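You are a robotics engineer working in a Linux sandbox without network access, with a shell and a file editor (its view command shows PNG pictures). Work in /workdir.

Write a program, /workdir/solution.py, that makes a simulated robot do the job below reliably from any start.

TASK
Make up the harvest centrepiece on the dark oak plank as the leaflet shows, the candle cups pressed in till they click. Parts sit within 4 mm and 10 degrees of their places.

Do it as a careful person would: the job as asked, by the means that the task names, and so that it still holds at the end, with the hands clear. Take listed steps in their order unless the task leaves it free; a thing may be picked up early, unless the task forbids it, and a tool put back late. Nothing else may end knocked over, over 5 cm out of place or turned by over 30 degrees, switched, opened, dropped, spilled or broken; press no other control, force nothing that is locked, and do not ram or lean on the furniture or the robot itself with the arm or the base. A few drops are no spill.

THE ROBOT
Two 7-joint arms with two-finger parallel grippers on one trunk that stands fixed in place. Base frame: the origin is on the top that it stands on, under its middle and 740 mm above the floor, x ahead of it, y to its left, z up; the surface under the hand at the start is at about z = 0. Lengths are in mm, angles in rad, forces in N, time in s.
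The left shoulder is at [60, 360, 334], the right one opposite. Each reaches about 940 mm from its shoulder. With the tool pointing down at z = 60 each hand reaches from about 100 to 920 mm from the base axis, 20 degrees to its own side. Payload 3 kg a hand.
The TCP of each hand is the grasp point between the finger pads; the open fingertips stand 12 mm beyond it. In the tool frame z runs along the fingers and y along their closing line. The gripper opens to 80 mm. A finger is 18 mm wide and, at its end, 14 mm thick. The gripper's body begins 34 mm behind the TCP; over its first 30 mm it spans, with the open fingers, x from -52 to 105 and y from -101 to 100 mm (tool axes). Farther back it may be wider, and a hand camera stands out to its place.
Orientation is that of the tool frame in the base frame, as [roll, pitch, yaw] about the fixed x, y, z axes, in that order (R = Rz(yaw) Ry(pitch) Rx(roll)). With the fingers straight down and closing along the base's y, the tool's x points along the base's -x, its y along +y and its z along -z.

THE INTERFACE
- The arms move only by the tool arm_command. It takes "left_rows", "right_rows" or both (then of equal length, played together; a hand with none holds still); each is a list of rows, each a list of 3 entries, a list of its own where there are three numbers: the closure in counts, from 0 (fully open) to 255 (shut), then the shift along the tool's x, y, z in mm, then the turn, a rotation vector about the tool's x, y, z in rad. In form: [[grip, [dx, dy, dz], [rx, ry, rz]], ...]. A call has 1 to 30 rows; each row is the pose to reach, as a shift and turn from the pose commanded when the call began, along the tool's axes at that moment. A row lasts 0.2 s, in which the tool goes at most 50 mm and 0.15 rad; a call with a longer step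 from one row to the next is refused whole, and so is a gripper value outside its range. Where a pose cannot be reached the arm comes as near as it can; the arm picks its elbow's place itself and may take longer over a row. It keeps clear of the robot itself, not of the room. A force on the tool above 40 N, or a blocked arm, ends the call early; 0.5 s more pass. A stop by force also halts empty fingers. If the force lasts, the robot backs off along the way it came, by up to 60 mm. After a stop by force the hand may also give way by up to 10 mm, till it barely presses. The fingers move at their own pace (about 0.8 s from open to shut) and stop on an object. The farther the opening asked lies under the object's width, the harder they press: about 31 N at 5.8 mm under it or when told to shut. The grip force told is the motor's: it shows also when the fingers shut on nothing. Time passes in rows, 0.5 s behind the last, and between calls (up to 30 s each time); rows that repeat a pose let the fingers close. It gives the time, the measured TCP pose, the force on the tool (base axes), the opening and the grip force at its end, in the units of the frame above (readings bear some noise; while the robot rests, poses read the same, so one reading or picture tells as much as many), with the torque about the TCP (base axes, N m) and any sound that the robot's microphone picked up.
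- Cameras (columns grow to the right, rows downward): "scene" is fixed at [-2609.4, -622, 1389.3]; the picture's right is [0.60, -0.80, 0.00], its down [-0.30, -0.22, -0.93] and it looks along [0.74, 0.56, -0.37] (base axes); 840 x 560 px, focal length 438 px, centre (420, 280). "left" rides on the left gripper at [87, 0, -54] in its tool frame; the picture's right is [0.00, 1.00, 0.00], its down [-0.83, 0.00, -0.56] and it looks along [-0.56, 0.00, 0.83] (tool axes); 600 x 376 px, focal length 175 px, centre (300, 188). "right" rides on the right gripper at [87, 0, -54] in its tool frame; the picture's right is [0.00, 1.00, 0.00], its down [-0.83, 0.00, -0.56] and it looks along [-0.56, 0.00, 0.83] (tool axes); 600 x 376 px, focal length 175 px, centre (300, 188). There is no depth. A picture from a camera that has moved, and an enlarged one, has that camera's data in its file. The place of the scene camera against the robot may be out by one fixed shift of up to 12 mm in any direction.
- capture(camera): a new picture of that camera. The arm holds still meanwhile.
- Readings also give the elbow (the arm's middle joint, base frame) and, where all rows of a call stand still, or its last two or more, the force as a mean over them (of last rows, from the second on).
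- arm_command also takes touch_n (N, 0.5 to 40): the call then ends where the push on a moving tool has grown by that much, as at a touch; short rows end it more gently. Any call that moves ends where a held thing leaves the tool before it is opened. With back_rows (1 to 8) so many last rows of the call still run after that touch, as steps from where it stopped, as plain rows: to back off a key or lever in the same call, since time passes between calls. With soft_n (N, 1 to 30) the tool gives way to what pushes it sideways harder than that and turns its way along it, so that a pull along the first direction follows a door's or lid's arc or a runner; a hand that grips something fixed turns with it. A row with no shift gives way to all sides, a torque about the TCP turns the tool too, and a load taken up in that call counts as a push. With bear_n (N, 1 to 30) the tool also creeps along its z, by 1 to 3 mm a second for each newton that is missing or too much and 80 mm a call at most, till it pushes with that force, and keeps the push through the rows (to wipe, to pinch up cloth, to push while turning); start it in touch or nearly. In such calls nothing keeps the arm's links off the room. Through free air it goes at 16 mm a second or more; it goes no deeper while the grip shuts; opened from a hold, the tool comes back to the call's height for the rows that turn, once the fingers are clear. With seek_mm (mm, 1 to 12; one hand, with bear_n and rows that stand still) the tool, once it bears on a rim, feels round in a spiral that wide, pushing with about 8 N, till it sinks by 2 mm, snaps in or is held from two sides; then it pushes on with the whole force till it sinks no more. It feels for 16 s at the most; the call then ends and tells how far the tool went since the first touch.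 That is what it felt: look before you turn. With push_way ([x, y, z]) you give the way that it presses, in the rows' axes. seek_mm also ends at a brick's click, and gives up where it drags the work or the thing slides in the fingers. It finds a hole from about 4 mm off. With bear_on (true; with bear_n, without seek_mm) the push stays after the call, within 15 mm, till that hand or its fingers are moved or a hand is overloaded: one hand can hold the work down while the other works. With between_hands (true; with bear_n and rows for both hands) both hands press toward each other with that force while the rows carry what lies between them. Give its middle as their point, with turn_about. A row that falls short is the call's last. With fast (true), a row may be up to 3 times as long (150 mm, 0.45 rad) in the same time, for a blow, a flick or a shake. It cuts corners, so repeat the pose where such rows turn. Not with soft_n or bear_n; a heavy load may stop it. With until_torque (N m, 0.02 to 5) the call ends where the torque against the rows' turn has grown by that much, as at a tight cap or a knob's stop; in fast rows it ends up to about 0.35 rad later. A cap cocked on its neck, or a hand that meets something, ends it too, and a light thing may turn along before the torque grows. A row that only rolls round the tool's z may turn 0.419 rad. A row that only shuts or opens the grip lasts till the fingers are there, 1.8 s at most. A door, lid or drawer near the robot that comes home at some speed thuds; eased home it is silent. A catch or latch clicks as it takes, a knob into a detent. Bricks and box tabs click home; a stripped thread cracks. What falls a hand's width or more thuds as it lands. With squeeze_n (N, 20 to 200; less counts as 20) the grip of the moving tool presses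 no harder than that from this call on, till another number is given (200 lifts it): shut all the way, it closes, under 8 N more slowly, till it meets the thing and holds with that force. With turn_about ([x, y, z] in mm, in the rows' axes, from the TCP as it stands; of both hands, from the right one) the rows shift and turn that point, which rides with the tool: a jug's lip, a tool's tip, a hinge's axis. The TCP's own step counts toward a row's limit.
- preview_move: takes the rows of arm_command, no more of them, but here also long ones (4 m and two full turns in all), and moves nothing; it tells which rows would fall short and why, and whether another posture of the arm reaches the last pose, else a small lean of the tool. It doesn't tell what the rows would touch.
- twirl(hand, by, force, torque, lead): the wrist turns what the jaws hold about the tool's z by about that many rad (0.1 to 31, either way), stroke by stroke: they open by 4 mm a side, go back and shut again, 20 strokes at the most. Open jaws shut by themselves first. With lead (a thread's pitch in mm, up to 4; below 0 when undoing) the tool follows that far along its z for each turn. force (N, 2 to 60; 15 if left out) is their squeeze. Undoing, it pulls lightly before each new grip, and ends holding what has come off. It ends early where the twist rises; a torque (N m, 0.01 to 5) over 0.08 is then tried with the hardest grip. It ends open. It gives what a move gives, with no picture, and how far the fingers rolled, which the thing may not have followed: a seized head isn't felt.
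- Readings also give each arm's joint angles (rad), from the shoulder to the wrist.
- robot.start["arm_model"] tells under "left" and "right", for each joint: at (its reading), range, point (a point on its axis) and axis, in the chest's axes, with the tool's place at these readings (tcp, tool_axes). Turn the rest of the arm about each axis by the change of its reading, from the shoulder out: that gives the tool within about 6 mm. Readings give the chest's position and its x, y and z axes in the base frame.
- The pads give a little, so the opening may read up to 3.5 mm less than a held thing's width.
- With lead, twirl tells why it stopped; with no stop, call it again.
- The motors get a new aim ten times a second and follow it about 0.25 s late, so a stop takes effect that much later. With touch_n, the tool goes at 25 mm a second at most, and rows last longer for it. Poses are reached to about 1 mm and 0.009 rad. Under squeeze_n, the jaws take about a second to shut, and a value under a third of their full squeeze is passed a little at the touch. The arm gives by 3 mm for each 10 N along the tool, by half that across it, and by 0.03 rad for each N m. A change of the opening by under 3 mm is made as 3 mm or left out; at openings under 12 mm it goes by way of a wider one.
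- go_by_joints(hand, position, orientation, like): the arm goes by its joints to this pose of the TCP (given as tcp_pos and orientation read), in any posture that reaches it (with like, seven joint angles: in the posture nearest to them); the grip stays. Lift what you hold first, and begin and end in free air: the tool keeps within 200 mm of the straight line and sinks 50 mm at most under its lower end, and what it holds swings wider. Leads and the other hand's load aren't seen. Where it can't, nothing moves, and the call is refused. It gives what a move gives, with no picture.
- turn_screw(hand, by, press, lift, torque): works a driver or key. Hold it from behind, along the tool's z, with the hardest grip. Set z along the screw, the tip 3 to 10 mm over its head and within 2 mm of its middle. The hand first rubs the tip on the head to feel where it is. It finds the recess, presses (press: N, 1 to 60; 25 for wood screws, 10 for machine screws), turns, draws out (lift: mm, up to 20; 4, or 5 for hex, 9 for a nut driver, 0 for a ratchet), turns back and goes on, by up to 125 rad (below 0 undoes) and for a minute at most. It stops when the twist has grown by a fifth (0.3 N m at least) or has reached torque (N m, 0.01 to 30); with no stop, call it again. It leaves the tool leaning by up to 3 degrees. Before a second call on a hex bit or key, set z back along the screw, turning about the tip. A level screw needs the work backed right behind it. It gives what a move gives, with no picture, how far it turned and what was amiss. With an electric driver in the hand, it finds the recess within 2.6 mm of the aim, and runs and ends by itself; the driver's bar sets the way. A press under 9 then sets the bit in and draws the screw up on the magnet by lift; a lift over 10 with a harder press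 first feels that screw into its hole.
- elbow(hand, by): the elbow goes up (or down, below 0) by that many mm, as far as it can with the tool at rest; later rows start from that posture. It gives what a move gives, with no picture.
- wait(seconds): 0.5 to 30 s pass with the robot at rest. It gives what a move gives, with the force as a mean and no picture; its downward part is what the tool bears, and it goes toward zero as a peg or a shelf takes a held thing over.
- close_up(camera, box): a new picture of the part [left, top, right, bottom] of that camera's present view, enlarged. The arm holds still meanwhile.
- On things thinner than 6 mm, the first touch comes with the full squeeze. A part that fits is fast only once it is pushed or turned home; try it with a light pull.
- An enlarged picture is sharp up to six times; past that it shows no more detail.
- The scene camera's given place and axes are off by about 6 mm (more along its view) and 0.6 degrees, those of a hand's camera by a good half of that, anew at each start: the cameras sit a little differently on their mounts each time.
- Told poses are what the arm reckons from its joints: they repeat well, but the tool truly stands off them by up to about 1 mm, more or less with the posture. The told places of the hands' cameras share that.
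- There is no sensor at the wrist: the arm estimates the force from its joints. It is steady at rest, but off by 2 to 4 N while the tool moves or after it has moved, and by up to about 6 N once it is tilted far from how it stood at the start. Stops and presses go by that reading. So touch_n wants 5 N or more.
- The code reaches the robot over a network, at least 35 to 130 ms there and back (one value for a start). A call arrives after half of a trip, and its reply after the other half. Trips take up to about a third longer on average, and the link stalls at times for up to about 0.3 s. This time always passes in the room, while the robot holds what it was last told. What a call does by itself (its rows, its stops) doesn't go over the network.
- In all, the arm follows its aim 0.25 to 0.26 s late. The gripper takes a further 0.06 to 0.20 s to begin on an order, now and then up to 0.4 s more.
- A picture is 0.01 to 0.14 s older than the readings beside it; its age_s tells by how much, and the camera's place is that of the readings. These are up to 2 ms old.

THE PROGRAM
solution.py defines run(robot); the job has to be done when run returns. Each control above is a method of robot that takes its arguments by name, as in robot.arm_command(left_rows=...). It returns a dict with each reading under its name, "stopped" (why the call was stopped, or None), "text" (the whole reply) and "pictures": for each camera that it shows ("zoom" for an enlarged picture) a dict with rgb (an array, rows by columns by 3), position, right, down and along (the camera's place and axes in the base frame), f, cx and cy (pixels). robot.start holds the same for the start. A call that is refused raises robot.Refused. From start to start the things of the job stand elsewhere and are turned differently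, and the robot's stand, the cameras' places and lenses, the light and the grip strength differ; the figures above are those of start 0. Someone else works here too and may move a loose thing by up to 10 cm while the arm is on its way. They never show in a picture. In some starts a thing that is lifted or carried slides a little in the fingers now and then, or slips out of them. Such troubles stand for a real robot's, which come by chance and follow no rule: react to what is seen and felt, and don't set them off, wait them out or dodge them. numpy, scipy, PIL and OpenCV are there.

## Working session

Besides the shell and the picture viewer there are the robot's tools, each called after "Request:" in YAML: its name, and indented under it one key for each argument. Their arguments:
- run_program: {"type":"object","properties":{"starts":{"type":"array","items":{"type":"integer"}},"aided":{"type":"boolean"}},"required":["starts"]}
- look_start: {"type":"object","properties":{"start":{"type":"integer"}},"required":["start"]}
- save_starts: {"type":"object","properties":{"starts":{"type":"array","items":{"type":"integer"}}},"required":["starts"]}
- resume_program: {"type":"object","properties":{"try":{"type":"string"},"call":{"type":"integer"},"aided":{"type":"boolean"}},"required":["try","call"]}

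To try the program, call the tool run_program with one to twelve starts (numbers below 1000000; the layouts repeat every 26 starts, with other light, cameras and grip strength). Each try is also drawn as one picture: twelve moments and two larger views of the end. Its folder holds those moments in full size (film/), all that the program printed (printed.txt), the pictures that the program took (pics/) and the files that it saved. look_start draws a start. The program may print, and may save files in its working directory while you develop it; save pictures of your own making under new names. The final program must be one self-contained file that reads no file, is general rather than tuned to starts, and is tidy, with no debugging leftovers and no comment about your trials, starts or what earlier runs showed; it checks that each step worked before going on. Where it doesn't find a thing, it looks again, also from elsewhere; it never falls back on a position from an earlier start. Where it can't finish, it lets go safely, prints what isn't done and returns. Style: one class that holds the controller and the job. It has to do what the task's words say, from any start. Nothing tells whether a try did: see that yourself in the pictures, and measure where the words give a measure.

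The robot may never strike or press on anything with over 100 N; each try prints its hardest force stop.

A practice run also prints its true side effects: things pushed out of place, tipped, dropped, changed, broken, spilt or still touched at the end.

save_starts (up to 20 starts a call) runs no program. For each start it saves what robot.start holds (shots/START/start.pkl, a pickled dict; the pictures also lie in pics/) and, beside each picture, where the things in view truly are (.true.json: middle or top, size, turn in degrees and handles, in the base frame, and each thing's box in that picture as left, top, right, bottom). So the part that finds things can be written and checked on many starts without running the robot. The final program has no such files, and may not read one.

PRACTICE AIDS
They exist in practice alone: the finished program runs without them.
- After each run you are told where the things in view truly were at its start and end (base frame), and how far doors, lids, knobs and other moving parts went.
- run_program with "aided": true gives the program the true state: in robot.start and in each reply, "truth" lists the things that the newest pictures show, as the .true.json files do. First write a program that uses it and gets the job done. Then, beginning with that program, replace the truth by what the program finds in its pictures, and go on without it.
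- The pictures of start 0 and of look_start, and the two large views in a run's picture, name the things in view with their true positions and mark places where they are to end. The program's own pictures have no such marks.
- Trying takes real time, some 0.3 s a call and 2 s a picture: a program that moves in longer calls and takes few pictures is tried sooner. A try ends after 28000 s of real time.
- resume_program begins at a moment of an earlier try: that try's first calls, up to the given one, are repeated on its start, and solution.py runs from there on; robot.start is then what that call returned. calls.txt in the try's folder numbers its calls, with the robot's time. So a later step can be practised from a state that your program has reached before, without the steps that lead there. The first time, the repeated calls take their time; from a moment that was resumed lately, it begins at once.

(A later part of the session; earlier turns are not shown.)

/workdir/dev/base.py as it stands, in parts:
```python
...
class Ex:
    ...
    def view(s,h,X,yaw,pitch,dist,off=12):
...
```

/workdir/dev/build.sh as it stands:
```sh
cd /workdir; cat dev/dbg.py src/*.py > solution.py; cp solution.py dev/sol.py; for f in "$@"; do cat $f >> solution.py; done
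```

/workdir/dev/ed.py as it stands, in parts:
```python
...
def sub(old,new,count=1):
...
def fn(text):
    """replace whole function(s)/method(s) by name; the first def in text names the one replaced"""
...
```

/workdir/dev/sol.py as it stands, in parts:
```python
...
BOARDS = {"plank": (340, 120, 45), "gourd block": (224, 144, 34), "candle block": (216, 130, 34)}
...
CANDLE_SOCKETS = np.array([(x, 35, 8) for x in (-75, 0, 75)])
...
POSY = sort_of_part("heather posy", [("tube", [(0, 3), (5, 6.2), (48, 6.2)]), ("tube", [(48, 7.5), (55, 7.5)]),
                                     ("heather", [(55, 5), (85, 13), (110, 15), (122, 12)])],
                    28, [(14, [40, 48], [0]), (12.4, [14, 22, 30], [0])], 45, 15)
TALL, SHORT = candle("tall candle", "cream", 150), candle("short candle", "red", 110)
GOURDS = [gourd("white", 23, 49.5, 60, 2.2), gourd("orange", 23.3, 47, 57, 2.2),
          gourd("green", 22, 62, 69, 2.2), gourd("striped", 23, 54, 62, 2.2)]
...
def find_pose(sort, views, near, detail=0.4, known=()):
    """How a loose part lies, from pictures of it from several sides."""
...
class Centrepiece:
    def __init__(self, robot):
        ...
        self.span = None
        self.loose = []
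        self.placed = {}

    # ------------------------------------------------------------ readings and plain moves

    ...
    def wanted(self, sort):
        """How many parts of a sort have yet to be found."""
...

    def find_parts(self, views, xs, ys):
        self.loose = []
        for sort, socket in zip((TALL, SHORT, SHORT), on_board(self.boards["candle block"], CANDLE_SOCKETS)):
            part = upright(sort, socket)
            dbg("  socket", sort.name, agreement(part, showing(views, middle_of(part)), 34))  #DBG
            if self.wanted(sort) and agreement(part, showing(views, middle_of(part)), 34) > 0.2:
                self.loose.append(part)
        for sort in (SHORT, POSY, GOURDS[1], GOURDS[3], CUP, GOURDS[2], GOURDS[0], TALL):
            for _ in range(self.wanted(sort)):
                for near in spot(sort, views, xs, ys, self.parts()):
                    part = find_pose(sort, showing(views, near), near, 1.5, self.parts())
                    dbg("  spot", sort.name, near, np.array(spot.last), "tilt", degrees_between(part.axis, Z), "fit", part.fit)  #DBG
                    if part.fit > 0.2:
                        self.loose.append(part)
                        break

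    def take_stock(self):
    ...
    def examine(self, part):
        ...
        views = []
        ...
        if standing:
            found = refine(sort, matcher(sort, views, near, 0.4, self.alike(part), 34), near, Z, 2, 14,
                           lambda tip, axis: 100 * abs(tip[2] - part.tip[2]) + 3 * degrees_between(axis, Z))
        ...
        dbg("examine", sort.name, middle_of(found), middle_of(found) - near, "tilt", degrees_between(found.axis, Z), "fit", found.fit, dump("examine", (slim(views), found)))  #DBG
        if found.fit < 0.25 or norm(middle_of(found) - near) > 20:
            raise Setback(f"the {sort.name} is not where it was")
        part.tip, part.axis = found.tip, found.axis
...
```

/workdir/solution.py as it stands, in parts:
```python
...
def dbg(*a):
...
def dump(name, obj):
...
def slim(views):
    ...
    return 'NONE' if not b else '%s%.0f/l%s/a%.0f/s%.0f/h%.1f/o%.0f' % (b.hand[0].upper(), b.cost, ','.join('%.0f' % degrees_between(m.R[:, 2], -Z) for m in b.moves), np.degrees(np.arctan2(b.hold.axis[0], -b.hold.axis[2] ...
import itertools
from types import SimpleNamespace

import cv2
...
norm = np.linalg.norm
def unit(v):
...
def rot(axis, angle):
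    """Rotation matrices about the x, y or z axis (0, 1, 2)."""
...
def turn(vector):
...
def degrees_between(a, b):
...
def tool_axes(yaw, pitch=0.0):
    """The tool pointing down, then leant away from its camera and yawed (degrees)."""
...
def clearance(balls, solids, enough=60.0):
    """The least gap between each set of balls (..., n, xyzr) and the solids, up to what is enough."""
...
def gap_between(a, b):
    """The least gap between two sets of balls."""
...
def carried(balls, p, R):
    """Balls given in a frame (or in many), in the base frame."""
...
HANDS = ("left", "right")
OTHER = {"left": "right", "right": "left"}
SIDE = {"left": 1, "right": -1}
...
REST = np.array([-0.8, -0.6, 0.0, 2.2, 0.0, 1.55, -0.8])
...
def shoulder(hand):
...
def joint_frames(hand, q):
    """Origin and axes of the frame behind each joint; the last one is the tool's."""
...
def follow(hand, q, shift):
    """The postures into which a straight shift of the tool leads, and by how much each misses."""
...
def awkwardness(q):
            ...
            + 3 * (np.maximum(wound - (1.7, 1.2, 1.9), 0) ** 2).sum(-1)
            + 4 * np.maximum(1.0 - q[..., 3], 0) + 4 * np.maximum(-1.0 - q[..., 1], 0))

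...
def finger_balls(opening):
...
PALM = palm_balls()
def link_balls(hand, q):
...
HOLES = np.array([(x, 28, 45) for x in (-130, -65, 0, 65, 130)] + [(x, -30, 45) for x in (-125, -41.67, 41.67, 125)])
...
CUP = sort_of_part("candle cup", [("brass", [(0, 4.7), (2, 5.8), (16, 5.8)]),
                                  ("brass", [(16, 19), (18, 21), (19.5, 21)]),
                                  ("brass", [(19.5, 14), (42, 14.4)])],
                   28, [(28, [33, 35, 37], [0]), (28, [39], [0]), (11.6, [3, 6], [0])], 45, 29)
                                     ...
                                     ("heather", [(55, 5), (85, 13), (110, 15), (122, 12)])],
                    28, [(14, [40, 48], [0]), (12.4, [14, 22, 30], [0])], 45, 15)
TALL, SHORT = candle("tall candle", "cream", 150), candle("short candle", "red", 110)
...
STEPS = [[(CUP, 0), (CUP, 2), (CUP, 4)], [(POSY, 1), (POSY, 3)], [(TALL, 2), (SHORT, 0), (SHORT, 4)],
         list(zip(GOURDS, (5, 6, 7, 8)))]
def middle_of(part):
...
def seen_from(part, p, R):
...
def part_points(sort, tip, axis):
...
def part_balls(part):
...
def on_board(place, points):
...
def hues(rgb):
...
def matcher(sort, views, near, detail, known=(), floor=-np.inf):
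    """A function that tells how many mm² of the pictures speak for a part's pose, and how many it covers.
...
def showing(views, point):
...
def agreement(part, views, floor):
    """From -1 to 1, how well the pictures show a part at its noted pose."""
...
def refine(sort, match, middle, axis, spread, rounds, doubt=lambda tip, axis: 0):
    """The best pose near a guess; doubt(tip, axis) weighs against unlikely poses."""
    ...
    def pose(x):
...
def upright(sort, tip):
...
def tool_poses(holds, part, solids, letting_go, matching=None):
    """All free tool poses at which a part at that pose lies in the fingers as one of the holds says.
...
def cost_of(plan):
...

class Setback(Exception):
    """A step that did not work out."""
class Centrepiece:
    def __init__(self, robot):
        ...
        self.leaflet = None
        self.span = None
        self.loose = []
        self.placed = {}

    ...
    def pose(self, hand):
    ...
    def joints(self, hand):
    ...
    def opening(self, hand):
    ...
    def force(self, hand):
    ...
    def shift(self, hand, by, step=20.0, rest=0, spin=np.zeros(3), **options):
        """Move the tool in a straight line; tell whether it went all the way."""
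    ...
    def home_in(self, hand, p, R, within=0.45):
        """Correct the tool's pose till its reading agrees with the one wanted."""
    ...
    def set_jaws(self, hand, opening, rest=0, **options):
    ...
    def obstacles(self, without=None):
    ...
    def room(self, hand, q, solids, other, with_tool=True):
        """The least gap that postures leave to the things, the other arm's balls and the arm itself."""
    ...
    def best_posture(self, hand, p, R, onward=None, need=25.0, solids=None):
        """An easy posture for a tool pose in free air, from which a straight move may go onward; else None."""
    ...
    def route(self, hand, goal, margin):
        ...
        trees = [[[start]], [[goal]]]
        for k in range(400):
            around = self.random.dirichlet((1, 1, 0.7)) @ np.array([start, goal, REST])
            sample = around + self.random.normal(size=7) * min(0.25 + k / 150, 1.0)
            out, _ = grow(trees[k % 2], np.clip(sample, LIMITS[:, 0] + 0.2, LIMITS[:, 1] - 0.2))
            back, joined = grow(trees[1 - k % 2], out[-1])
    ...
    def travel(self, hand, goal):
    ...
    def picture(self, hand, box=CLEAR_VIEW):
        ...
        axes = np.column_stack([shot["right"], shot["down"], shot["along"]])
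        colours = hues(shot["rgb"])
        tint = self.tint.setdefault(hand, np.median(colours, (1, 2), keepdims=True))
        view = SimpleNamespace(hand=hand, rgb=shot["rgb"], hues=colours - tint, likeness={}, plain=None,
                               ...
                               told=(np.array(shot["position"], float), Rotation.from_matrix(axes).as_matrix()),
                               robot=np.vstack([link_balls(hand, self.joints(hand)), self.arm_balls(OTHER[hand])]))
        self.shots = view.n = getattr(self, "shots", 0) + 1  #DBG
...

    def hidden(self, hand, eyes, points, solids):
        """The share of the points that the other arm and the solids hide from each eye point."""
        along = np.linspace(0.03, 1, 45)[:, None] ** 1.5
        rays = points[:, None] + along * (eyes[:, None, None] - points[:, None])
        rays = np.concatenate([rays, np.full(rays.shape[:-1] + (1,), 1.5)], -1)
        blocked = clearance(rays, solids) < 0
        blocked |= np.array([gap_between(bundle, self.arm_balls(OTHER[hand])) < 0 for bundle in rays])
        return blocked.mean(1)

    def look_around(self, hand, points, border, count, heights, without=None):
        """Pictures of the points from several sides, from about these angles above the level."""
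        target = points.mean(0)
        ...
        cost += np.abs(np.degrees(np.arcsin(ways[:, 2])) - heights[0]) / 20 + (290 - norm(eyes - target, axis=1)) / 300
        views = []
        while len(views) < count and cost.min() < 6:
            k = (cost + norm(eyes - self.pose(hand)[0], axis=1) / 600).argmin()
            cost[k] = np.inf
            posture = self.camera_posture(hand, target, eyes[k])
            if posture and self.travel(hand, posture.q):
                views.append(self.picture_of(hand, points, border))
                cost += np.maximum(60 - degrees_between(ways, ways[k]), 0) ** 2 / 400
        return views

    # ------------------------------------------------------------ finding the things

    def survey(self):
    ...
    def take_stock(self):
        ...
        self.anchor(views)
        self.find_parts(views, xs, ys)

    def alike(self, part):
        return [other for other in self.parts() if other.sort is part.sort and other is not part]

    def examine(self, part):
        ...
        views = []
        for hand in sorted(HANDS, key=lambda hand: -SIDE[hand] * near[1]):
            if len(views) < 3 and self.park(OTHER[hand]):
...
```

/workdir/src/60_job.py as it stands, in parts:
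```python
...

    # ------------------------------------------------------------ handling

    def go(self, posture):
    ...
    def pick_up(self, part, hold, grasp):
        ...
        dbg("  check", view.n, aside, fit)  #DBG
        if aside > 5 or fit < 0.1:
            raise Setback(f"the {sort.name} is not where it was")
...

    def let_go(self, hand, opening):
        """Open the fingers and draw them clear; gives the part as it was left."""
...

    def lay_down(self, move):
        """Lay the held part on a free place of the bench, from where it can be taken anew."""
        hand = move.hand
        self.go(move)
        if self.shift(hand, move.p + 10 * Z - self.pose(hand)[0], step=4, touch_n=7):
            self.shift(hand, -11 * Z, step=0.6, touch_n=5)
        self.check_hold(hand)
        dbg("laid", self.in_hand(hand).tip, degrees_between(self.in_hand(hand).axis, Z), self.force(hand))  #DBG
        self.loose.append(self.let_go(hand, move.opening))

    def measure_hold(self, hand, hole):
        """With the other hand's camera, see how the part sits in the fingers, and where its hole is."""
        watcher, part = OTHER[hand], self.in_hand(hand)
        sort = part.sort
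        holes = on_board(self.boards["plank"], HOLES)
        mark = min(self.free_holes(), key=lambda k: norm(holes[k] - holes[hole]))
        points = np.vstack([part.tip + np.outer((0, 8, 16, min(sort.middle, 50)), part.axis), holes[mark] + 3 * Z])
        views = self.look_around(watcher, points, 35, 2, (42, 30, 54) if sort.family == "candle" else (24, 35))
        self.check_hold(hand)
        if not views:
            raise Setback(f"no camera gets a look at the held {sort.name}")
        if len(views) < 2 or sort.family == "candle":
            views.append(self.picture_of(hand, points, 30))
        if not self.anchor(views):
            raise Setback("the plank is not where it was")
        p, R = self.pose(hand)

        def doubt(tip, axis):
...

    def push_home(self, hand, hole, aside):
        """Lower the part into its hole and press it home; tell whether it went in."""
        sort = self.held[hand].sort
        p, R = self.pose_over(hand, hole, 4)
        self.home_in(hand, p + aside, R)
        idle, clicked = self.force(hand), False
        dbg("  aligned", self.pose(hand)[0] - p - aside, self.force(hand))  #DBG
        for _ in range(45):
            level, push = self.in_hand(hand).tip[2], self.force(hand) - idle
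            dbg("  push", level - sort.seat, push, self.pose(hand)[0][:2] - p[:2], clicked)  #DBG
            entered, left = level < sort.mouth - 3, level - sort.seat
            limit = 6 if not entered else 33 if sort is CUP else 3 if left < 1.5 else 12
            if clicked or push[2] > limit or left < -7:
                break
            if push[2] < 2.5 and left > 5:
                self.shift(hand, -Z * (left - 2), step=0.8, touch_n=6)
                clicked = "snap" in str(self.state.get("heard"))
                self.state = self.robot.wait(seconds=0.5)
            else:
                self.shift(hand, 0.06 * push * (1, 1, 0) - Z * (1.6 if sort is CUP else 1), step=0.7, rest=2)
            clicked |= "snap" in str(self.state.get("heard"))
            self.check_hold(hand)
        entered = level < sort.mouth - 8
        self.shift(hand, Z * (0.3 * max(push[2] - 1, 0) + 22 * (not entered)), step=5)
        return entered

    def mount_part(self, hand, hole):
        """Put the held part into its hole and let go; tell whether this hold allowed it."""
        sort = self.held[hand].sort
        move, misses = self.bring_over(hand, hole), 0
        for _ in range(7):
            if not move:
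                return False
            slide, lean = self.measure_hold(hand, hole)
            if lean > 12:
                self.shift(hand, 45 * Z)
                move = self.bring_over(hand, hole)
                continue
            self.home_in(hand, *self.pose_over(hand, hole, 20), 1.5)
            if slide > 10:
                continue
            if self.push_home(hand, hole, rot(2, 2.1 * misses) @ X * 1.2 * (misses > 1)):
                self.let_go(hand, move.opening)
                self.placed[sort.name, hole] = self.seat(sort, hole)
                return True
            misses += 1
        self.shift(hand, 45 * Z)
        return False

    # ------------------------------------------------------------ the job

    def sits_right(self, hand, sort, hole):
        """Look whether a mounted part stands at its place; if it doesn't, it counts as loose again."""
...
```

```bash
cd /workdir && sh dev/lg.sh 017_49 0 330; grep over runs/017_start49/log.txt | head -3; echo; sh dev/lg.sh 017_46 0 640;  grep " over" runs/017_start46/log.txt | head -5; grep " over" runs/017_start36/log.txt | sed -n 6p
```

```text
1 ===== candle cup 0 t 3.0 cpu 0.42
15 stock 1
examine candle cup [464.92 -129.93 28.82] [-0.1 0.63 0.56] tilt 0.52 fit 0.85 2
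direct 0 L3/l16,16/a16/s0/h0.0/o18/w28
check 21 0.68 0.85
shut 27.6 28.3 [0.4 -0.16 0.08] [0.11 0.29 1.96]
over L3/l16/a16/s0/h0.0/o12/w28 
measured candle cup [0.01 -0.46 0.86] 0.64 fit 0.36 open 27.6 3
 push 20.2/0 T 10.3/2 T 6.3/-0 T 6.3/3 6.3/5 6.2/9 5.9/10(3) 5.3/12 4.6/14(3) 4.2/15(3) 3.8/17 3.6/18 0.1/15!
verify candle cup [0.43 -0.54 1.52] 1.89 fit 0.86 4
197 ===== candle cup 2 t 219.8 cpu 32.67
SWING left None None [-1.05 0.71 -1.43 2.47 0.37 1.84 -1.88] [-0.01 -0.07 0.01 0.01 -0.03 -0.03 0.05]
examine candle cup [179.44 103.77 22.64] [-1.94 0.32 0.25] tilt 49.09 fit 0.91 5
direct 0 R3/l8,48/a48/s0/h0.1/o18/w28
check 31 0.3 0.94
shut 27.8 28.1 [-0.5 0.48 -0.11] [-1.16 -0.47 1.18]
over R2/l48/a48/s0/h0.1/o12/w28 
249 SETBACK no camera gets a look at the held candle cup
279 stock 6
over R2/l48/a48/s0/h0.1/o12/w28 
324 SETBACK no camera gets a look at the held candle cup
[ 124] over L3/l16/a16/s0/h0.0/o12/w28 [ 0.67  0.79  0.69  1.68 -0.7   0.63 -2.86]
[ 238] over R2/l48/a48/s0/h0.1/o12/w28 [ 0.5  -0.02  0.13  2.66  0.09  1.35  0.05]
[ 300] over R2/l48/a48/s0/h0.1/o12/w28 [ 0.51 -0.02  0.12  2.66  0.09  1.34  0.05]

1 ===== heather posy 1 t 2.7 cpu 0.36
17 stock 1
examine heather posy [384.27 63.19 9.23] [-0. 1.67 0.23] tilt 82.35 fit 0.65 2
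direct 0 R6/l34,48/a48/s0/h0.6/o18/w14
bare candle block 0.04
check 21 2.11 0.74
shut 15.0 17.6 [0.12 0.24 0.55] [1.37 -1.03 3.33]
over R3/l48/a48/s0/h0.6/o12/w14 
measured heather posy [-9.43 -5.92 7.32] 3.63 fit 0.62 open 15.0 3
measured heather posy [9.65 4.52 -5.51] 2.1 fit 0.74 open 15.0 4
measured heather posy [-10.51 -5.11 6.67] 2.45 fit 0.62 open 15.0 5
measured heather posy [8.49 1.93 -6.01] 0.99 fit 0.76 open 15.0 6
measured heather posy [-7.43 -1.27 5.67] 0.4 fit 0.65 open 15.0 7
 push 34.0/0 T 17.9/0 T 17.9/0 T 17.9/0 T 17.9/0 T 18.1/0 T 18.1/-1 T 18.1/-1 T 18.1/0 T 18.2/-0 T 18.2/-0 T 18.1/-0 T 18.2/-0 T 18.2/-0 T 18.2/-0 T 18.1/-0 T 18.1/-1 T 18.1/-1 T 18.1/-1 T 18.1/-0 T 18.1/-0 T 18.1/0 T 18.1/0 T 18.1/-0 T 18.1/-0 T 18.1/-0 T 18.1/-0 T 18.1/-0 T 18.1/-1 T 18.1/-2 T 18.1/-2 T 18.1/-2 T 18.1/-2 T 18.1/-1 T 18.1/-1 T 18.1/-1 T 18.3/-1 T 18.3/-2 T 18.3/-2 T 18.3/-2 T 18.0/-1 T 18.0/-1 T 18.0/-1 T 18.0/-1 T 18.0/-1 T
verify heather posy [-30.43 21.07 -13.13] 33.47 fit -0.15 8
289 ===== heather posy 3 t 319.3 cpu 36.3
examine heather posy [225.32 -117.68 9.71] [-0.04 -0.15 1.22] tilt 82.07 fit 0.49 9
direct 0 R13/l28,56/a56/s0/h1.1/o6/w14
check 39 3.8 0.71
shut 14.9 18.9 [-0.48 0.21 -0.3] [0.69 0.37 2.31]
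over R5/l56/a56/s0/h1.1/o12/w14 
SWING left None None [1.29 -1.1 -0.37 2.58 -0.26 0.63 0.73] [-0.71 0.09 0.46 -0.04 0.97 0.15 -0.69]
SWING left None None [1.64 -1.53 -0.39 2.84 0.48 0.4 0.29] [0.19 0.35 -0.23 -0.54 -3.24 -0.97 -3.21]
measured heather posy [-0.79 0.48 0.74] 0.47 fit 0.59 open 14.9 10
 push 33.9/0 T 5.1/1 T 5.1/0 T 5.0/0 5.0/2 T 5.0/-1 5.0/2 T 5.2/-1 T 5.2/-1 T 5.2/-1 T 4.9/-1 4.9/1 4.9/4 4.9/6 4.9/8 4.9/11 4.8/13
SWING left None None [0.35 -1.53 -0.05 2.71 0.12 1. 0.06] [-0.43 0.01 0.11 -0.03 0.44 0.14 -0.36]
verify heather posy [0.34 0.27 9.2] 2.77 fit 0.55 11
451 ===== candle cup 0 t 503.0 cpu 55.61
examine candle cup [224.91 458.65 28.86] [-0.82 -0.59 0.65] tilt 0.41 fit 0.8 12
direct 0 L6/l48,48/a48/s0/h0.1/o18/w28
check 49 0.64 0.88
shut 27.9 27.9 [-0.34 0.42 0.32] [-1.72 2.16 0.98]
over L3/l48/a48/s0/h0.1/o12/w28 
497 SETBACK no camera gets a look at the held candle cup
520 stock 13
over L3/l48/a48/s0/h0.1/o12/w28 
564 SETBACK no camera gets a look at the held candle cup
593 stock 14
over L3/l48/a48/s0/h0.1/o12/w28 
637 SETBACK no camera gets a look at the held candle cup
[ 119] over R3/l48/a48/s0/h0.6/o12/w14 [0.59 0.51 0.64 2.09 0.87 0.73 0.98]
[ 325] over R5/l56/a56/s0/h1.1/o12/w14 [0.57 0.63 0.45 1.86 0.98 0.91 0.92]
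[ 486] over L3/l48/a48/s0/h0.1/o12/w28 [ 0.97 -0.29  0.44  2.93 -0.05  1.29 -0.2 ]
[ 554] over L3/l48/a48/s0/h0.1/o12/w28 [ 0.97 -0.29  0.44  2.94 -0.05  1.29 -0.2 ]
[ 628] over L3/l48/a48/s0/h0.1/o12/w28 [ 0.97 -0.29  0.44  2.93 -0.05  1.29 -0.2 ]
[ 709] over R3/l56/a56/s0/h1.1/o12/w14 [ 0.7   0.39  0.28  2.12 -0.27  1.63 -0.07]
```

View /workdir/runs/017_start46/film.png

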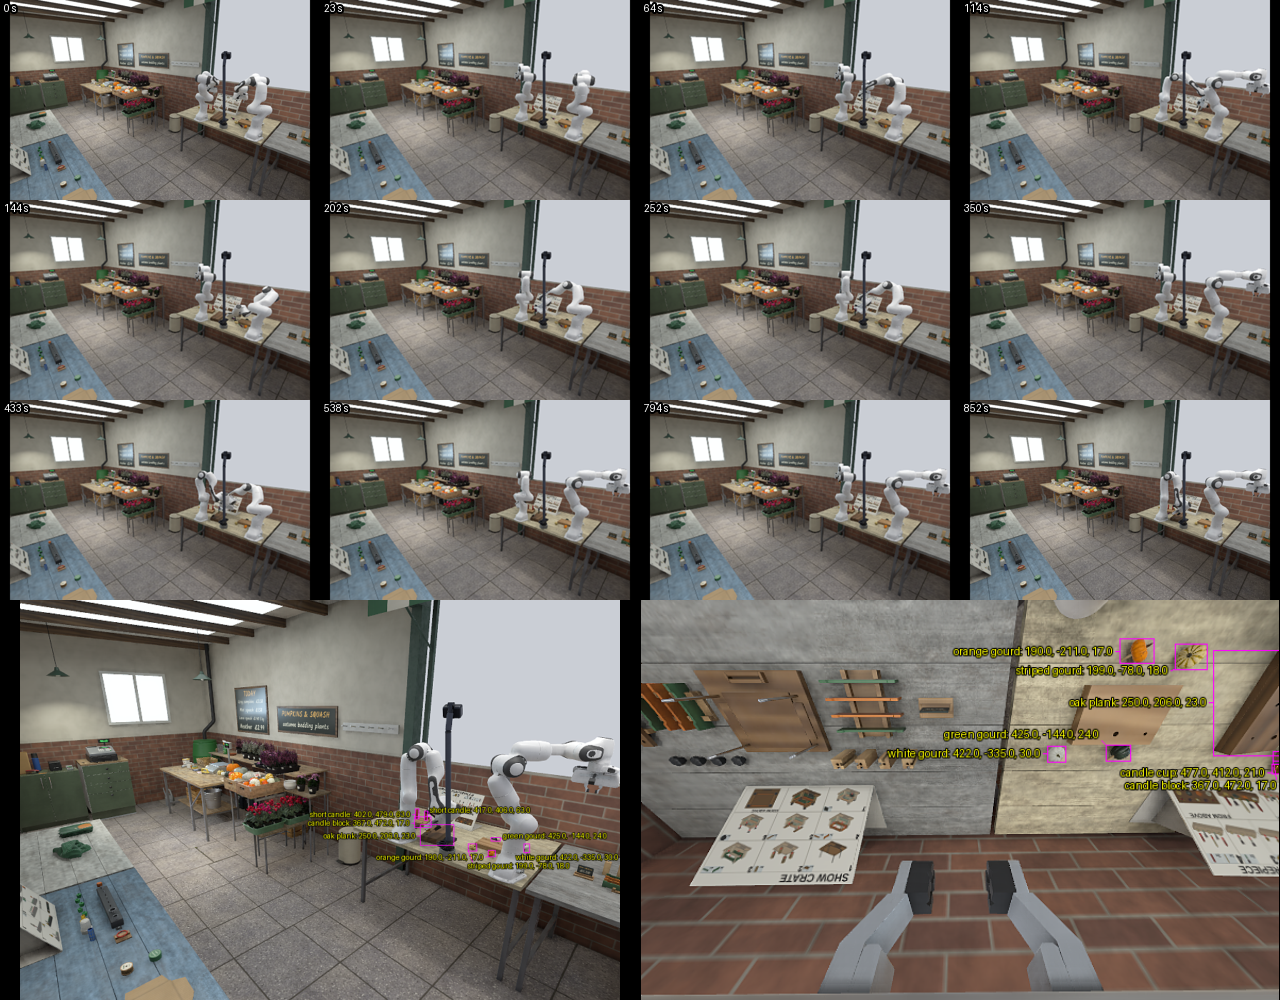

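```bash
cd /workdir/dev && python3 see.py .48 017_46:3,4,10 017_36:4,11,32
```

```text
(no output)
```

View /workdir/v/b.png

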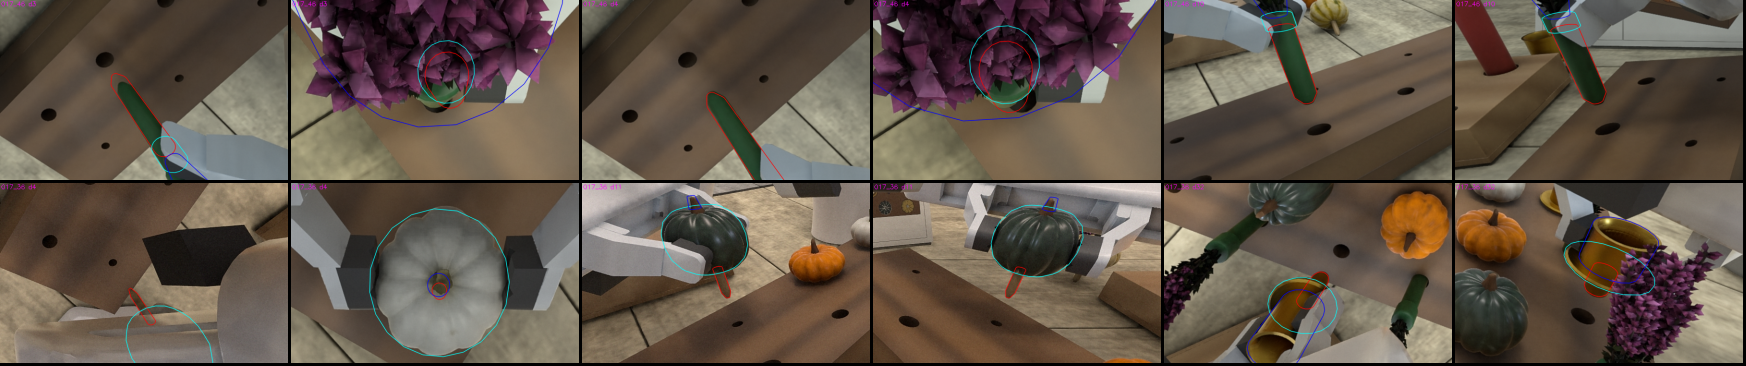

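```bash
cd /workdir && grep -h socket runs/017_start*/log.txt | awk '{print $(NF-2),$NF}' | sort | awk '{a[$1]=a[$1]" "$2} END{for(k in a)print k,a[k]}'; cat > /tmp/e3.py <<'EOF'
import sys; sys.path.insert(0,'/workdir/dev')
from ed import *
sub('(12.4, [14, 22, 30], [0])], 45, 15)','(12.4, [14, 22, 30], [0])], 45, 20.5)')
sub('[(14, [40, 48], [0])','[(15, [40, 48], [0])')
sub('4 * np.maximum(-1.0 - q[..., 1], 0))','10 * np.maximum(-0.8 - q[..., 1], 0))')
fn('''
    def tool_balls(self, hand, laden=True):
        balls = [PALM, finger_balls(self.opening(hand))[::3]]
        if laden and self.held[hand]:
            balls.append(part_balls(self.held[hand]))
        return np.vstack(balls)
''')
fn('''
    def arm_balls(self, hand, laden=True):
        q = self.joints(hand)
        return np.vstack([link_balls(hand, q), carried(self.tool_balls(hand, laden), *joint_frames(hand, q)[-1])])
''')
sub('''robot=np.vstack([link_balls(hand, self.joints(hand)), self.arm_balls(OTHER[hand])]))''','''robot=np.vstack([link_balls(hand, self.joints(hand)), other]))''')
sub('''        colours = hues(shot["rgb"])
''','''        colours, other = hues(shot["rgb"]), self.arm_balls(OTHER[hand], laden=False)
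''')
fn('''
    def hidden(self, hand, eyes, points, solids):
        """The share of the points that the other arm and the solids hide from each eye point."""
        along = np.linspace(0.03, 1, 45)[:, None] ** 1.5
        rays = points[:, None] + along * (eyes[:, None, None] - points[:, None])
        rays = np.concatenate([rays, np.full(rays.shape[:-1] + (1,), 1.5)], -1)
        fingers = carried(finger_balls(self.opening(OTHER[hand])), *self.pose(OTHER[hand]))
        arm = np.vstack([self.arm_balls(OTHER[hand], laden=False), fingers])
        blocked = (clearance(rays, solids) < 0) | np.array([gap_between(bundle, arm) < 0 for bundle in rays])
        return blocked.mean(1)
''')
sub('''        while len(views) < count and cost.min() < 6:
            k = (cost + norm(eyes - self.pose(hand)[0], axis=1) / 600).argmin()
''','''        while len(views) < count and cost.min() < 5:
            k = np.where(cost < 5, cost + norm(eyes - self.pose(hand)[0], axis=1) / 600, np.inf).argmin()
''')
sub('''cost += np.maximum(60 - degrees_between(ways, ways[k]), 0) ** 2 / 400''','''cost += np.maximum(62 - degrees_between(ways, ways[k]), 0) ** 3 / 7000''')
sub('''sorted(HANDS, key=lambda hand: -SIDE[hand] * near[1])''','''sorted(HANDS, key=lambda hand: abs(norm((near - shoulder(hand))[:2]) - 400))''')
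sub('''        for k in range(400):
            around = self.random.dirichlet((1, 1, 0.7)) @ np.array([start, goal, REST])
            sample = around + self.random.normal(size=7) * min(0.25 + k / 150, 1.0)
''','''        raised = np.vstack([follow(hand, ends, lift * Z)[0] for lift in (50, 110, 180)])
        for k in range(400):
            around = self.random.dirichlet((1, 1, 1, 1)) @ np.vstack([ends, raised[-2:]])
            sample = raised[k] if k < len(raised) else around + self.random.normal(size=7) * min(0.15 + k / 150, 1)
''')
sub('if aside > 5 or fit < 0.1:','if aside > 7 or fit < 0.1:')
sub('''        self.span = None
''','''        self.span = None
        self.in_doubt = True
''')
sub('''        self.find_parts(views, xs, ys)

''','''        self.find_parts(views, xs, ys)
        self.in_doubt = False

''')
sub('''    # ------------------------------------------------------------ handling
''','''    def plan_nudge(self, part):
        """A way to push a part that lies too near something into the open, with shut fingers; else None."""
        solids, balls = self.obstacles(part)[1:], part_balls(part)
        tool, middle = np.vstack([finger_balls(0), PALM + (0, 0, 0, 3)]), balls[:, :3].mean(0)
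        points = part_points(part.sort, part.tip, part.axis)
        level = max(points[:, 2].min(), 0) + 16
        edges = [place[2] + k * np.pi / 2 for place in (*self.boards.values(), self.leaflet) for k in range(4)]
        options = []
        for heading in (*np.radians(np.arange(0, 360, 15)), *edges):
            way, side, _ = rot(2, heading).T
            gaps = clearance(carried(balls, np.outer(np.arange(0, 241, 20), way), np.eye(3)), solids, 30)
            if gaps[1:4].min() < min(gaps[0], 0) - 3:
                continue
            open_ahead = clearance(np.append(middle, 0) + np.outer(np.arange(40, 241, 20), (*way, 0))[:, None], solids)
            for aside, yaw, lean in itertools.product(range(-16, 17, 4), (0, 90, 180, 270), (0, -0.4, 0.4)):
                R = turn(way * lean) @ tool_axes(np.degrees(heading) + yaw)
                line = (*middle[:2], level + 10 * abs(lean)) + aside * side - np.outer(np.arange(110, -1, -5), way)
                touching = np.flatnonzero(gap_between(carried(finger_balls(0), line, R), balls) < 0)
                if len(touching):
                    p = line[touching[0]] - 13 * way
                    path = p + np.vstack([np.outer((60, 25), Z), np.outer(np.arange(0, 71, 14), way)])
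                    gap = clearance(carried(tool, path, R), solids, 8).min()
                    if gap > 1:
                        options.append((abs(aside) / 3 + 10 * abs(lean) - gap - open_ahead.mean() / 2, p, R, way))
        options.sort(key=lambda option: option[0] + self.random.uniform(0, 3))
        for _, p, R, way in options[:60]:
            moves = [self.best_posture(hand, p + 85 * Z, R, -85 * Z, 5, solids) for hand in HANDS]
            if cost_of(min(moves, key=cost_of)) < 6:
                return SimpleNamespace(**vars(min(moves, key=cost_of)), p=p, push=70 * way)
        return None

    # ------------------------------------------------------------ handling
''')
sub('''    def let_go(self, hand, opening):''','''    def nudge(self, part):
        """Push a part that the fingers cannot get round to where there is more room."""
        move = self.plan_nudge(part)
        if not move:
            raise Setback(f"the fingers cannot get at the {part.sort.name}")
        hand = move.hand
        dbg("nudge", hand, move.p, move.push)  #DBG
        self.set_jaws(hand, 0)
        self.go(move)
        if self.shift(hand, move.p - self.pose(hand)[0], step=3, touch_n=7):
            self.shift(hand, move.push, step=2.5, touch_n=7)
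            self.shift(hand, -6 * unit(move.push))
        self.shift(hand, 90 * Z, step=12)
        self.set_jaws(hand, 80)
        self.in_doubt = True

    def let_go(self, hand, opening):''')
fn('''
    def lay_down(self, move):
        """Lay the held part on a free place of the bench, from where it can be taken anew."""
        self.go(move)
        self.set_down(move.hand, move.opening)

    def set_down(self, hand, opening):
        """Lower the held part till it touches, and leave it there."""
        part = self.in_hand(hand)
        height = part_points(part.sort, part.tip, part.axis)[:, 2].min()
        if self.shift(hand, (10 - height) * Z, step=4, touch_n=7):
            self.shift(hand, -10 * Z, step=0.6, touch_n=5)
        self.check_hold(hand)
        dbg("laid", self.in_hand(hand).tip, degrees_between(self.in_hand(hand).axis, Z), self.force(hand))  #DBG
        self.loose.append(self.let_go(hand, opening))

    def put_aside(self, hand, hole):
        """Lay down a held part that cannot go into its hole as it is."""
        hold = self.held[hand]
        self.park(OTHER[hand])
        self.shift(hand, Z * np.clip(120 - self.in_hand(hand).tip[2], 0, 60), step=8)
        self.check_hold(hand)
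        plan = self.plan_stopover(hold.sort, hole, [hold], [])
        if plan:
            self.travel(hand, plan.moves[0].q)
        self.set_down(hand, hold.width + 12)
''')
fn('''
    def measure_hold(self, hand, marks=()):
        """With the other hand's camera, see how the part sits in the fingers; tell whether that could be done.

        The marks are holes of the plank to be seen along with it, which tie the plank to the same pictures."""
        part = self.in_hand(hand)
        sort = part.sort
        points = np.vstack([part.tip + np.outer((0, 6, 12, 20, min(sort.middle, 50)), part.axis), *marks])
        views = self.look_around(OTHER[hand], points, 35, 2, (42, 30, 54) if sort.family == "candle" else (24, 35))
        self.check_hold(hand)
        if len(views) < 2 or (marks and not self.anchor(views)):
            dbg("NO MEASURE", len(views))  #DBG
            return False
        if sort.family == "candle":
            views.append(self.picture_of(hand, points[:5], 30))
        p, R = self.pose(hand)

        def doubt(tip, axis):
            nearest = tip + axis * (axis @ (p - tip))
            return (5 * max(abs((nearest - p) @ R[:, 1]) - 2, 0) + 0.3 * norm(tip - part.tip)
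                    + 0.3 * degrees_between(axis, part.axis))

        rough, fine = (matcher(sort, views, middle_of(part), detail, self.alike(part)) for detail in (0.9, 0.25))
        found = max((refine(sort, rough, middle_of(part), turn(R[:, 1] * swing) @ part.axis, spread, 10, doubt)
                     for swing, spread in ((0, 2), (0, 6), (0.4, 4), (-0.4, 4))), key=lambda pose: pose.score)
        found = refine(sort, fine, middle_of(found), found.axis, 0.8, 14, doubt)
        vars(self.held[hand]).update(vars(seen_from(found, p, R)))
        dbg("measured", sort.name, R.T @ (found.tip - part.tip), degrees_between(found.axis, part.axis), "fit", found.fit, "open", self.opening(hand), "sep", round(degrees_between(views[0].p - part.tip, views[1].p - part.tip)), dump("hold", (slim(views), found)))  #DBG
        return True

    def measure_in_the_open(self, hand):
        """Hold the part up between the arms to measure the hold there, and look at the plank's holes."""
        hold = self.held[hand]
        self.park(OTHER[hand])
        self.shift(hand, 45 * Z)
        for spot in self.free_spots(np.array([330, -60 * SIDE[hand], 0])):
            plan = self.choose([hold], tool_poses([hold], upright(hold.sort, spot + 70 * Z), self.obstacles(), True))
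            if plan and self.travel(hand, plan.moves[0].q) and self.measure_hold(hand):
                break
            self.park(OTHER[hand])
        holes = on_board(self.boards["plank"], HOLES)[self.free_holes()] + 3 * Z
        for watcher in (OTHER[hand], hand):
            if self.park(OTHER[hand]) and self.anchor(self.look_around(watcher, holes, 20, 1, (60, 75, 45))):
                return
        raise Setback("the plank is not where it was")
''')
fn('''
    def push_home(self, hand, hole, aside):
        """Lower the part into its hole and press it home; tell whether it went in, or else draw it back."""
        sort = self.held[hand].sort
        p, R = self.pose_over(hand, hole, 4)
        self.home_in(hand, p + aside, R)
        idle = self.force(hand)
        dbg("  aligned", self.pose(hand)[0] - p - aside, self.force(hand))  #DBG
        self.shift(hand, -Z * (2 + sort.mouth - sort.seat), step=0.8, touch_n=6)
        sounds = str(self.state.get("heard"))
        self.state = self.robot.wait(seconds=0.5)
        for _ in range(40):
            self.check_hold(hand)
            sounds += str(self.state.get("heard"))
            level, push = self.in_hand(hand).tip[2], self.force(hand) - idle
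            left = level - sort.seat
            dbg("  push", left, push, self.pose(hand)[0][:2] - p[:2], "snap" in sounds)  #DBG
            limit = 6 if level > sort.mouth - 3 else 33 if sort is CUP else 3 if left < 2 else 12
            if "snap" in sounds or push[2] > limit or left < -7:
                break
            self.shift(hand, 0.06 * push * (1, 1, 0) - Z * (1.6 if sort is CUP else 1.2), step=0.7, rest=2)
        home = "snap" in sounds if sort is CUP else left < 6
        self.shift(hand, Z * (0.3 * max(push[2] - 1, 0) + (sort.mouth + 22 - level) * (not home)), step=3)
        return home
''')
fn('''
    def mount_part(self, hand, hole):
        """Put the held part into its hole and let go; tell whether this hold allowed it."""
        hold, holes = self.held[hand], on_board(self.boards["plank"], HOLES)
        mark = min(holes[self.free_holes()], key=lambda other: norm(other - holes[hole])) + 3 * Z
        move, misses = self.bring_over(hand, hole), 0
        for _ in range(7):
            if not move:
                break
            tip = hold.tip
            if not self.measure_hold(hand, [mark]):
                self.measure_in_the_open(hand)
                move = self.bring_over(hand, hole)
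            elif degrees_between(self.in_hand(hand).axis, Z) > 12:
                self.shift(hand, 45 * Z)
                move = self.bring_over(hand, hole)
            if move and self.home_in(hand, *self.pose_over(hand, hole, 20), 1.5) and norm(hold.tip - tip) < 10:
                if self.push_home(hand, hole, rot(2, 2.1 * misses) @ X * 1.3 * (misses > 1)):
                    self.let_go(hand, move.opening)
                    self.placed[hold.sort.name, hole] = self.seat(hold.sort, hole)
                    return True
                misses += 1
            self.check_hold(hand)
        return False
''')
s=open('/workdir/src/60_job.py').read(); s=s[:s.index('    def sits_right')]+'''    def check_seat(self, sort, hole):
        """Look whether a mounted part stands at its place; if it doesn't, it is to be found and mounted anew."""
        part = self.placed[sort.name, hole]
        points = part.tip + np.outer(np.linspace(sort.mouth - sort.seat + 5, min(sort.length, 110), 4), Z)
        views = self.look_with_either(points, 45, 2, (35, 50), part)
        if len(views) < 2:
            return
        self.anchor(views)
        part = self.placed[sort.name, hole]
        match = matcher(sort, views, middle_of(part), 0.35, self.alike(part), sort.mouth)
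        found = refine(sort, match, middle_of(part), Z, 2, 14, lambda tip, axis: 4 * norm(tip - part.tip))
        dbg("verify", sort.name, middle_of(found) - middle_of(part), degrees_between(found.axis, Z), "fit", found.fit, dump("verify", (slim(views), found)))  #DBG
        if found.fit < 0.15 or norm(middle_of(found) - middle_of(part)) > 7 or degrees_between(found.axis, Z) > 12:
            del self.placed[sort.name, hole]
            raise Setback(f"the {sort.name} doesn't sit at its place")

    def fetch(self, sort, hole):
        """Pick up a part of that sort, or bring it to where it can be picked up better."""
        parts = [part for part in self.loose if part.sort is sort]
        if not parts:
            raise Setback(f"no {sort.name} is to be seen")
        part = min(parts, key=lambda part: norm(part.tip - self.seat(sort, hole).tip))
        self.examine(part)
        for hand in HANDS:
            self.park(hand)
        plan = self.plan_grasp(part, hole)
        if not plan:
            self.nudge(part)
            return
        self.pick_up(part, plan.hold, plan.moves[0])
        if not plan.direct:
            self.lay_down(plan.moves[1])

    def fit_in(self, sort, hole):
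        """Bring a part to its place, or at least a step nearer to it."""
        if self.holder():
            self.put_aside(self.holder(), hole)
        if self.in_doubt:
            self.take_stock()
        self.fetch(sort, hole)
        if self.holder() and self.mount_part(self.holder(), hole) and sort is not CUP:
            self.check_seat(sort, hole)

    def look_over(self):
        """See that all that was mounted still stands; the cups are held by their clicks."""
        keys = [(sort, hole) for step in STEPS[1:] for sort, hole in step]
        middles = np.array([middle_of(self.placed[sort.name, hole]) for sort, hole in keys])
        views = self.look_with_either(middles + 130 * Z, 150, 2, (60, 75))
        self.state = self.state  #DBG
        for sort, hole in keys:
            part = self.placed[sort.name, hole]
            dbg("final", sort.name, agreement(part, showing(views, middle_of(part)), sort.mouth))  #DBG
            if agreement(part, showing(views, middle_of(part)), sort.mouth) < 0.3:
                self.check_seat(sort, hole)

    def to_do(self):
        return [(sort, hole) for step in STEPS for sort, hole in step if (sort.name, hole) not in self.placed]

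    def make_up(self):
        """Mount the parts in the leaflet's order, whatever happens on the way, and take the hands clear."""
        for hand in HANDS:
            self.shift(hand, Z * max(400 - self.pose(hand)[0][2], 0), step=40)
        goes = Counter()
        while self.to_do() and max(goes.values(), default=0) < MOST_GOES:
            sort, hole = self.to_do()[0]
            dbg("=====", sort.name, hole, "t", self.state["time"], "cpu", time.process_time())  #DBG
            try:
                self.fit_in(sort, hole)
                if not self.to_do():
                    self.look_over()
            except (Setback, self.robot.Refused) as trouble:
                print(f"Looking again: {trouble}.")
                dbg("SETBACK", trouble)  #DBG
                self.in_doubt = True
            goes.update((sort.name, hole) for sort, hole in self.to_do()[:1])
        self.wind_up()

    def wind_up(self):
        """Let go of anything still held, take both hands clear and say what isn't done."""
        try:
            if self.holder():
                self.put_aside(self.holder(), self.to_do()[0][1])
        except (Setback, self.robot.Refused) as trouble:
            print(f"While letting go: {trouble}.")
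        for hand in HANDS:
            self.park(hand)
        for sort, _ in self.to_do():
            print(f"Not done: a {sort.name} is not at its place.")
        dbg("END", self.state["time"], "cpu", time.process_time(), self.boards.get("plank"))  #DBG


def run(robot):
    Centrepiece(robot).make_up()
'''
open('/workdir/src/60_job.py','w').write(s)
sub('        self.state = self.state  #DBG\n','')
sub('import itertools\n','import itertools\nfrom collections import Counter\n')
sub('''class Setback(Exception):''','''MOST_GOES = 12  # at one part


class Setback(Exception):''')
sub('''        views = []
        for hand in sorted(HANDS, key=lambda hand: abs(norm((near - shoulder(hand))[:2]) - 400)):
            if len(views) < 3 and self.park(OTHER[hand]):
                views += self.look_around(hand, points, 45, 3 - len(views), (52, 68), part)
''','''        views = self.look_with_either(points, 45, 3, (52, 68), part)
''')
sub('''    # ------------------------------------------------------------ finding the things
''','''    def look_with_either(self, points, border, count, heights, without=None):
        """As look_around, with the hand that reaches better and if need be with the other too."""
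        views = []
        for hand in sorted(HANDS, key=lambda hand: abs(norm((points.mean(0) - shoulder(hand))[:2]) - 400)):
            if len(views) < count and self.park(OTHER[hand]):
                views = self.look_around(hand, points, border, count, heights, without, views)
        return views

    # ------------------------------------------------------------ finding the things
''')
fn('''
    def look_around(self, hand, points, border, count, heights, without=None, earlier=()):
        """Pictures of the points from several sides, from about these angles above the level."""
        target = points.mean(0)
        ways = np.array([rot(2, np.radians(around)) @ rot(1, -np.radians(up)) @ X
                         for up in heights for around in range(0, 360, 20)] * 2)
        eyes = target + ways * np.repeat((290, 220), len(ways) // 2)[:, None]
        own = 6 * self.hidden(hand, eyes, points, self.obstacles(without)[2:]) + self.random.uniform(0, 0.3, len(eyes))
        own += np.abs(np.degrees(np.arcsin(ways[:, 2])) - heights[0]) / 20 + (290 - norm(eyes - target, axis=1)) / 300
        views = list(earlier)
        while len(views) < count:
            cost = own + sum(np.maximum(62 - degrees_between(ways, view.p - target), 0) ** 3 / 7000 for view in views)
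            if cost.min() > 5:
                break
            k = np.where(cost <= 5, cost + norm(eyes - self.pose(hand)[0], axis=1) / 600, np.inf).argmin()
            own[k] = np.inf
            posture = self.camera_posture(hand, target, eyes[k])
            if posture and self.travel(hand, posture.q):
                views.append(self.picture_of(hand, points, border))
        return views
''')
EOF
python3 /tmp/e3.py && sh dev/build.sh && python3 -c "import solution" && grep -n "set_jaws" solution.py
```

```text
tall  0.22 0.24 0.31 0.31 0.32 0.46 0.5 0.52 0.53 0.62 0.64 0.64 0.64 0.66 0.66 0.67 0.67 0.67 0.67
short  0.44 0.47 0.48 0.56 0.57 0.59 0.59 0.6 0.75 0.75 0.75 0.75 0.75 0.76 0.76 0.77 0.77 0.77 0.77 0.77 0.77 0.77 0.77 0.77 0.78 0.78 0.78 0.78 0.78 0.79 0.8 0.8 0.8 0.8 0.8 0.81 0.81 0.81
907:    def set_jaws(self, hand, opening, rest=0, **options):
1409:        self.set_jaws(hand, grasp.opening, squeeze_n=20 if sort.family in ("gourd", "posy") else 30)
1424:        self.set_jaws(hand, 0, rest=3)
1427:            self.set_jaws(hand, grasp.opening + 6)
1443:        self.set_jaws(hand, 0)
1449:        self.set_jaws(hand, 80)
1455:        self.set_jaws(hand, opening, rest=2)
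```

```bash
cd /workdir && cat > /tmp/e4.py <<'EOF'
import sys; sys.path.insert(0,'/workdir/dev')
from ed import *
fn('''
    def find_parts(self, views, xs, ys):
        """Note the loose parts; a place where a close look has found nothing is the last choice."""
        self.loose = []
        for sort in (SHORT, POSY, GOURDS[1], GOURDS[3], CUP, GOURDS[2], GOURDS[0], TALL):
            for _ in range(self.wanted(sort)):
                found = []
                for part in self.candidates(sort, views, xs, ys):
                    part.trust = part.fit - 0.3 * sum(other is sort and norm(place - middle_of(part)) < 20
                                                      for other, place in self.vain_looks)
                    dbg("  spot", sort.name, middle_of(part), "tilt", degrees_between(part.axis, Z), "fit", part.fit, part.trust)  #DBG
                    found += [part] * bool(part.fit > 0.1)
                    if part.trust > 0.25:
                        break
                self.loose += sorted(found, key=lambda part: -part.trust)[:1]
''')
sub('''    def find_parts(self, views, xs, ys):''','''    def candidates(self, sort, views, xs, ys):
        """Poses at which one more part of a sort may be, the likeliest first."""
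        for home, socket in zip((TALL, SHORT, SHORT), on_board(self.boards["candle block"], CANDLE_SOCKETS)):
            if home is sort and all(norm(other.tip - socket) > 10 for other in self.loose):
                part = upright(sort, socket)
                part.fit = 0.15 + agreement(part, showing(views, middle_of(part)), BOARDS["candle block"][2])
                yield part
        for near in spot(sort, views, xs, ys, self.parts()):
            yield find_pose(sort, showing(views, near), near, 1.5, self.parts())

    def find_parts(self, views, xs, ys):''')
sub('''        self.loose = []
        self.placed = {}
''','''        self.loose = []
        self.placed = {}
        self.vain_looks = []
''')
sub('''        if found.fit < 0.25 or norm(middle_of(found) - near) > 20:
''','''        if found.fit < 0.25 or norm(middle_of(found) - near) > 25:
            self.vain_looks.append((sort, near))
''')
sub('self.alike(part), 34), near, Z, 2, 14,','self.alike(part), BOARDS["candle block"][2]), near, Z, 2, 14,')
EOF
python3 /tmp/e4.py && sh dev/build.sh
```

```text
(no output)
```

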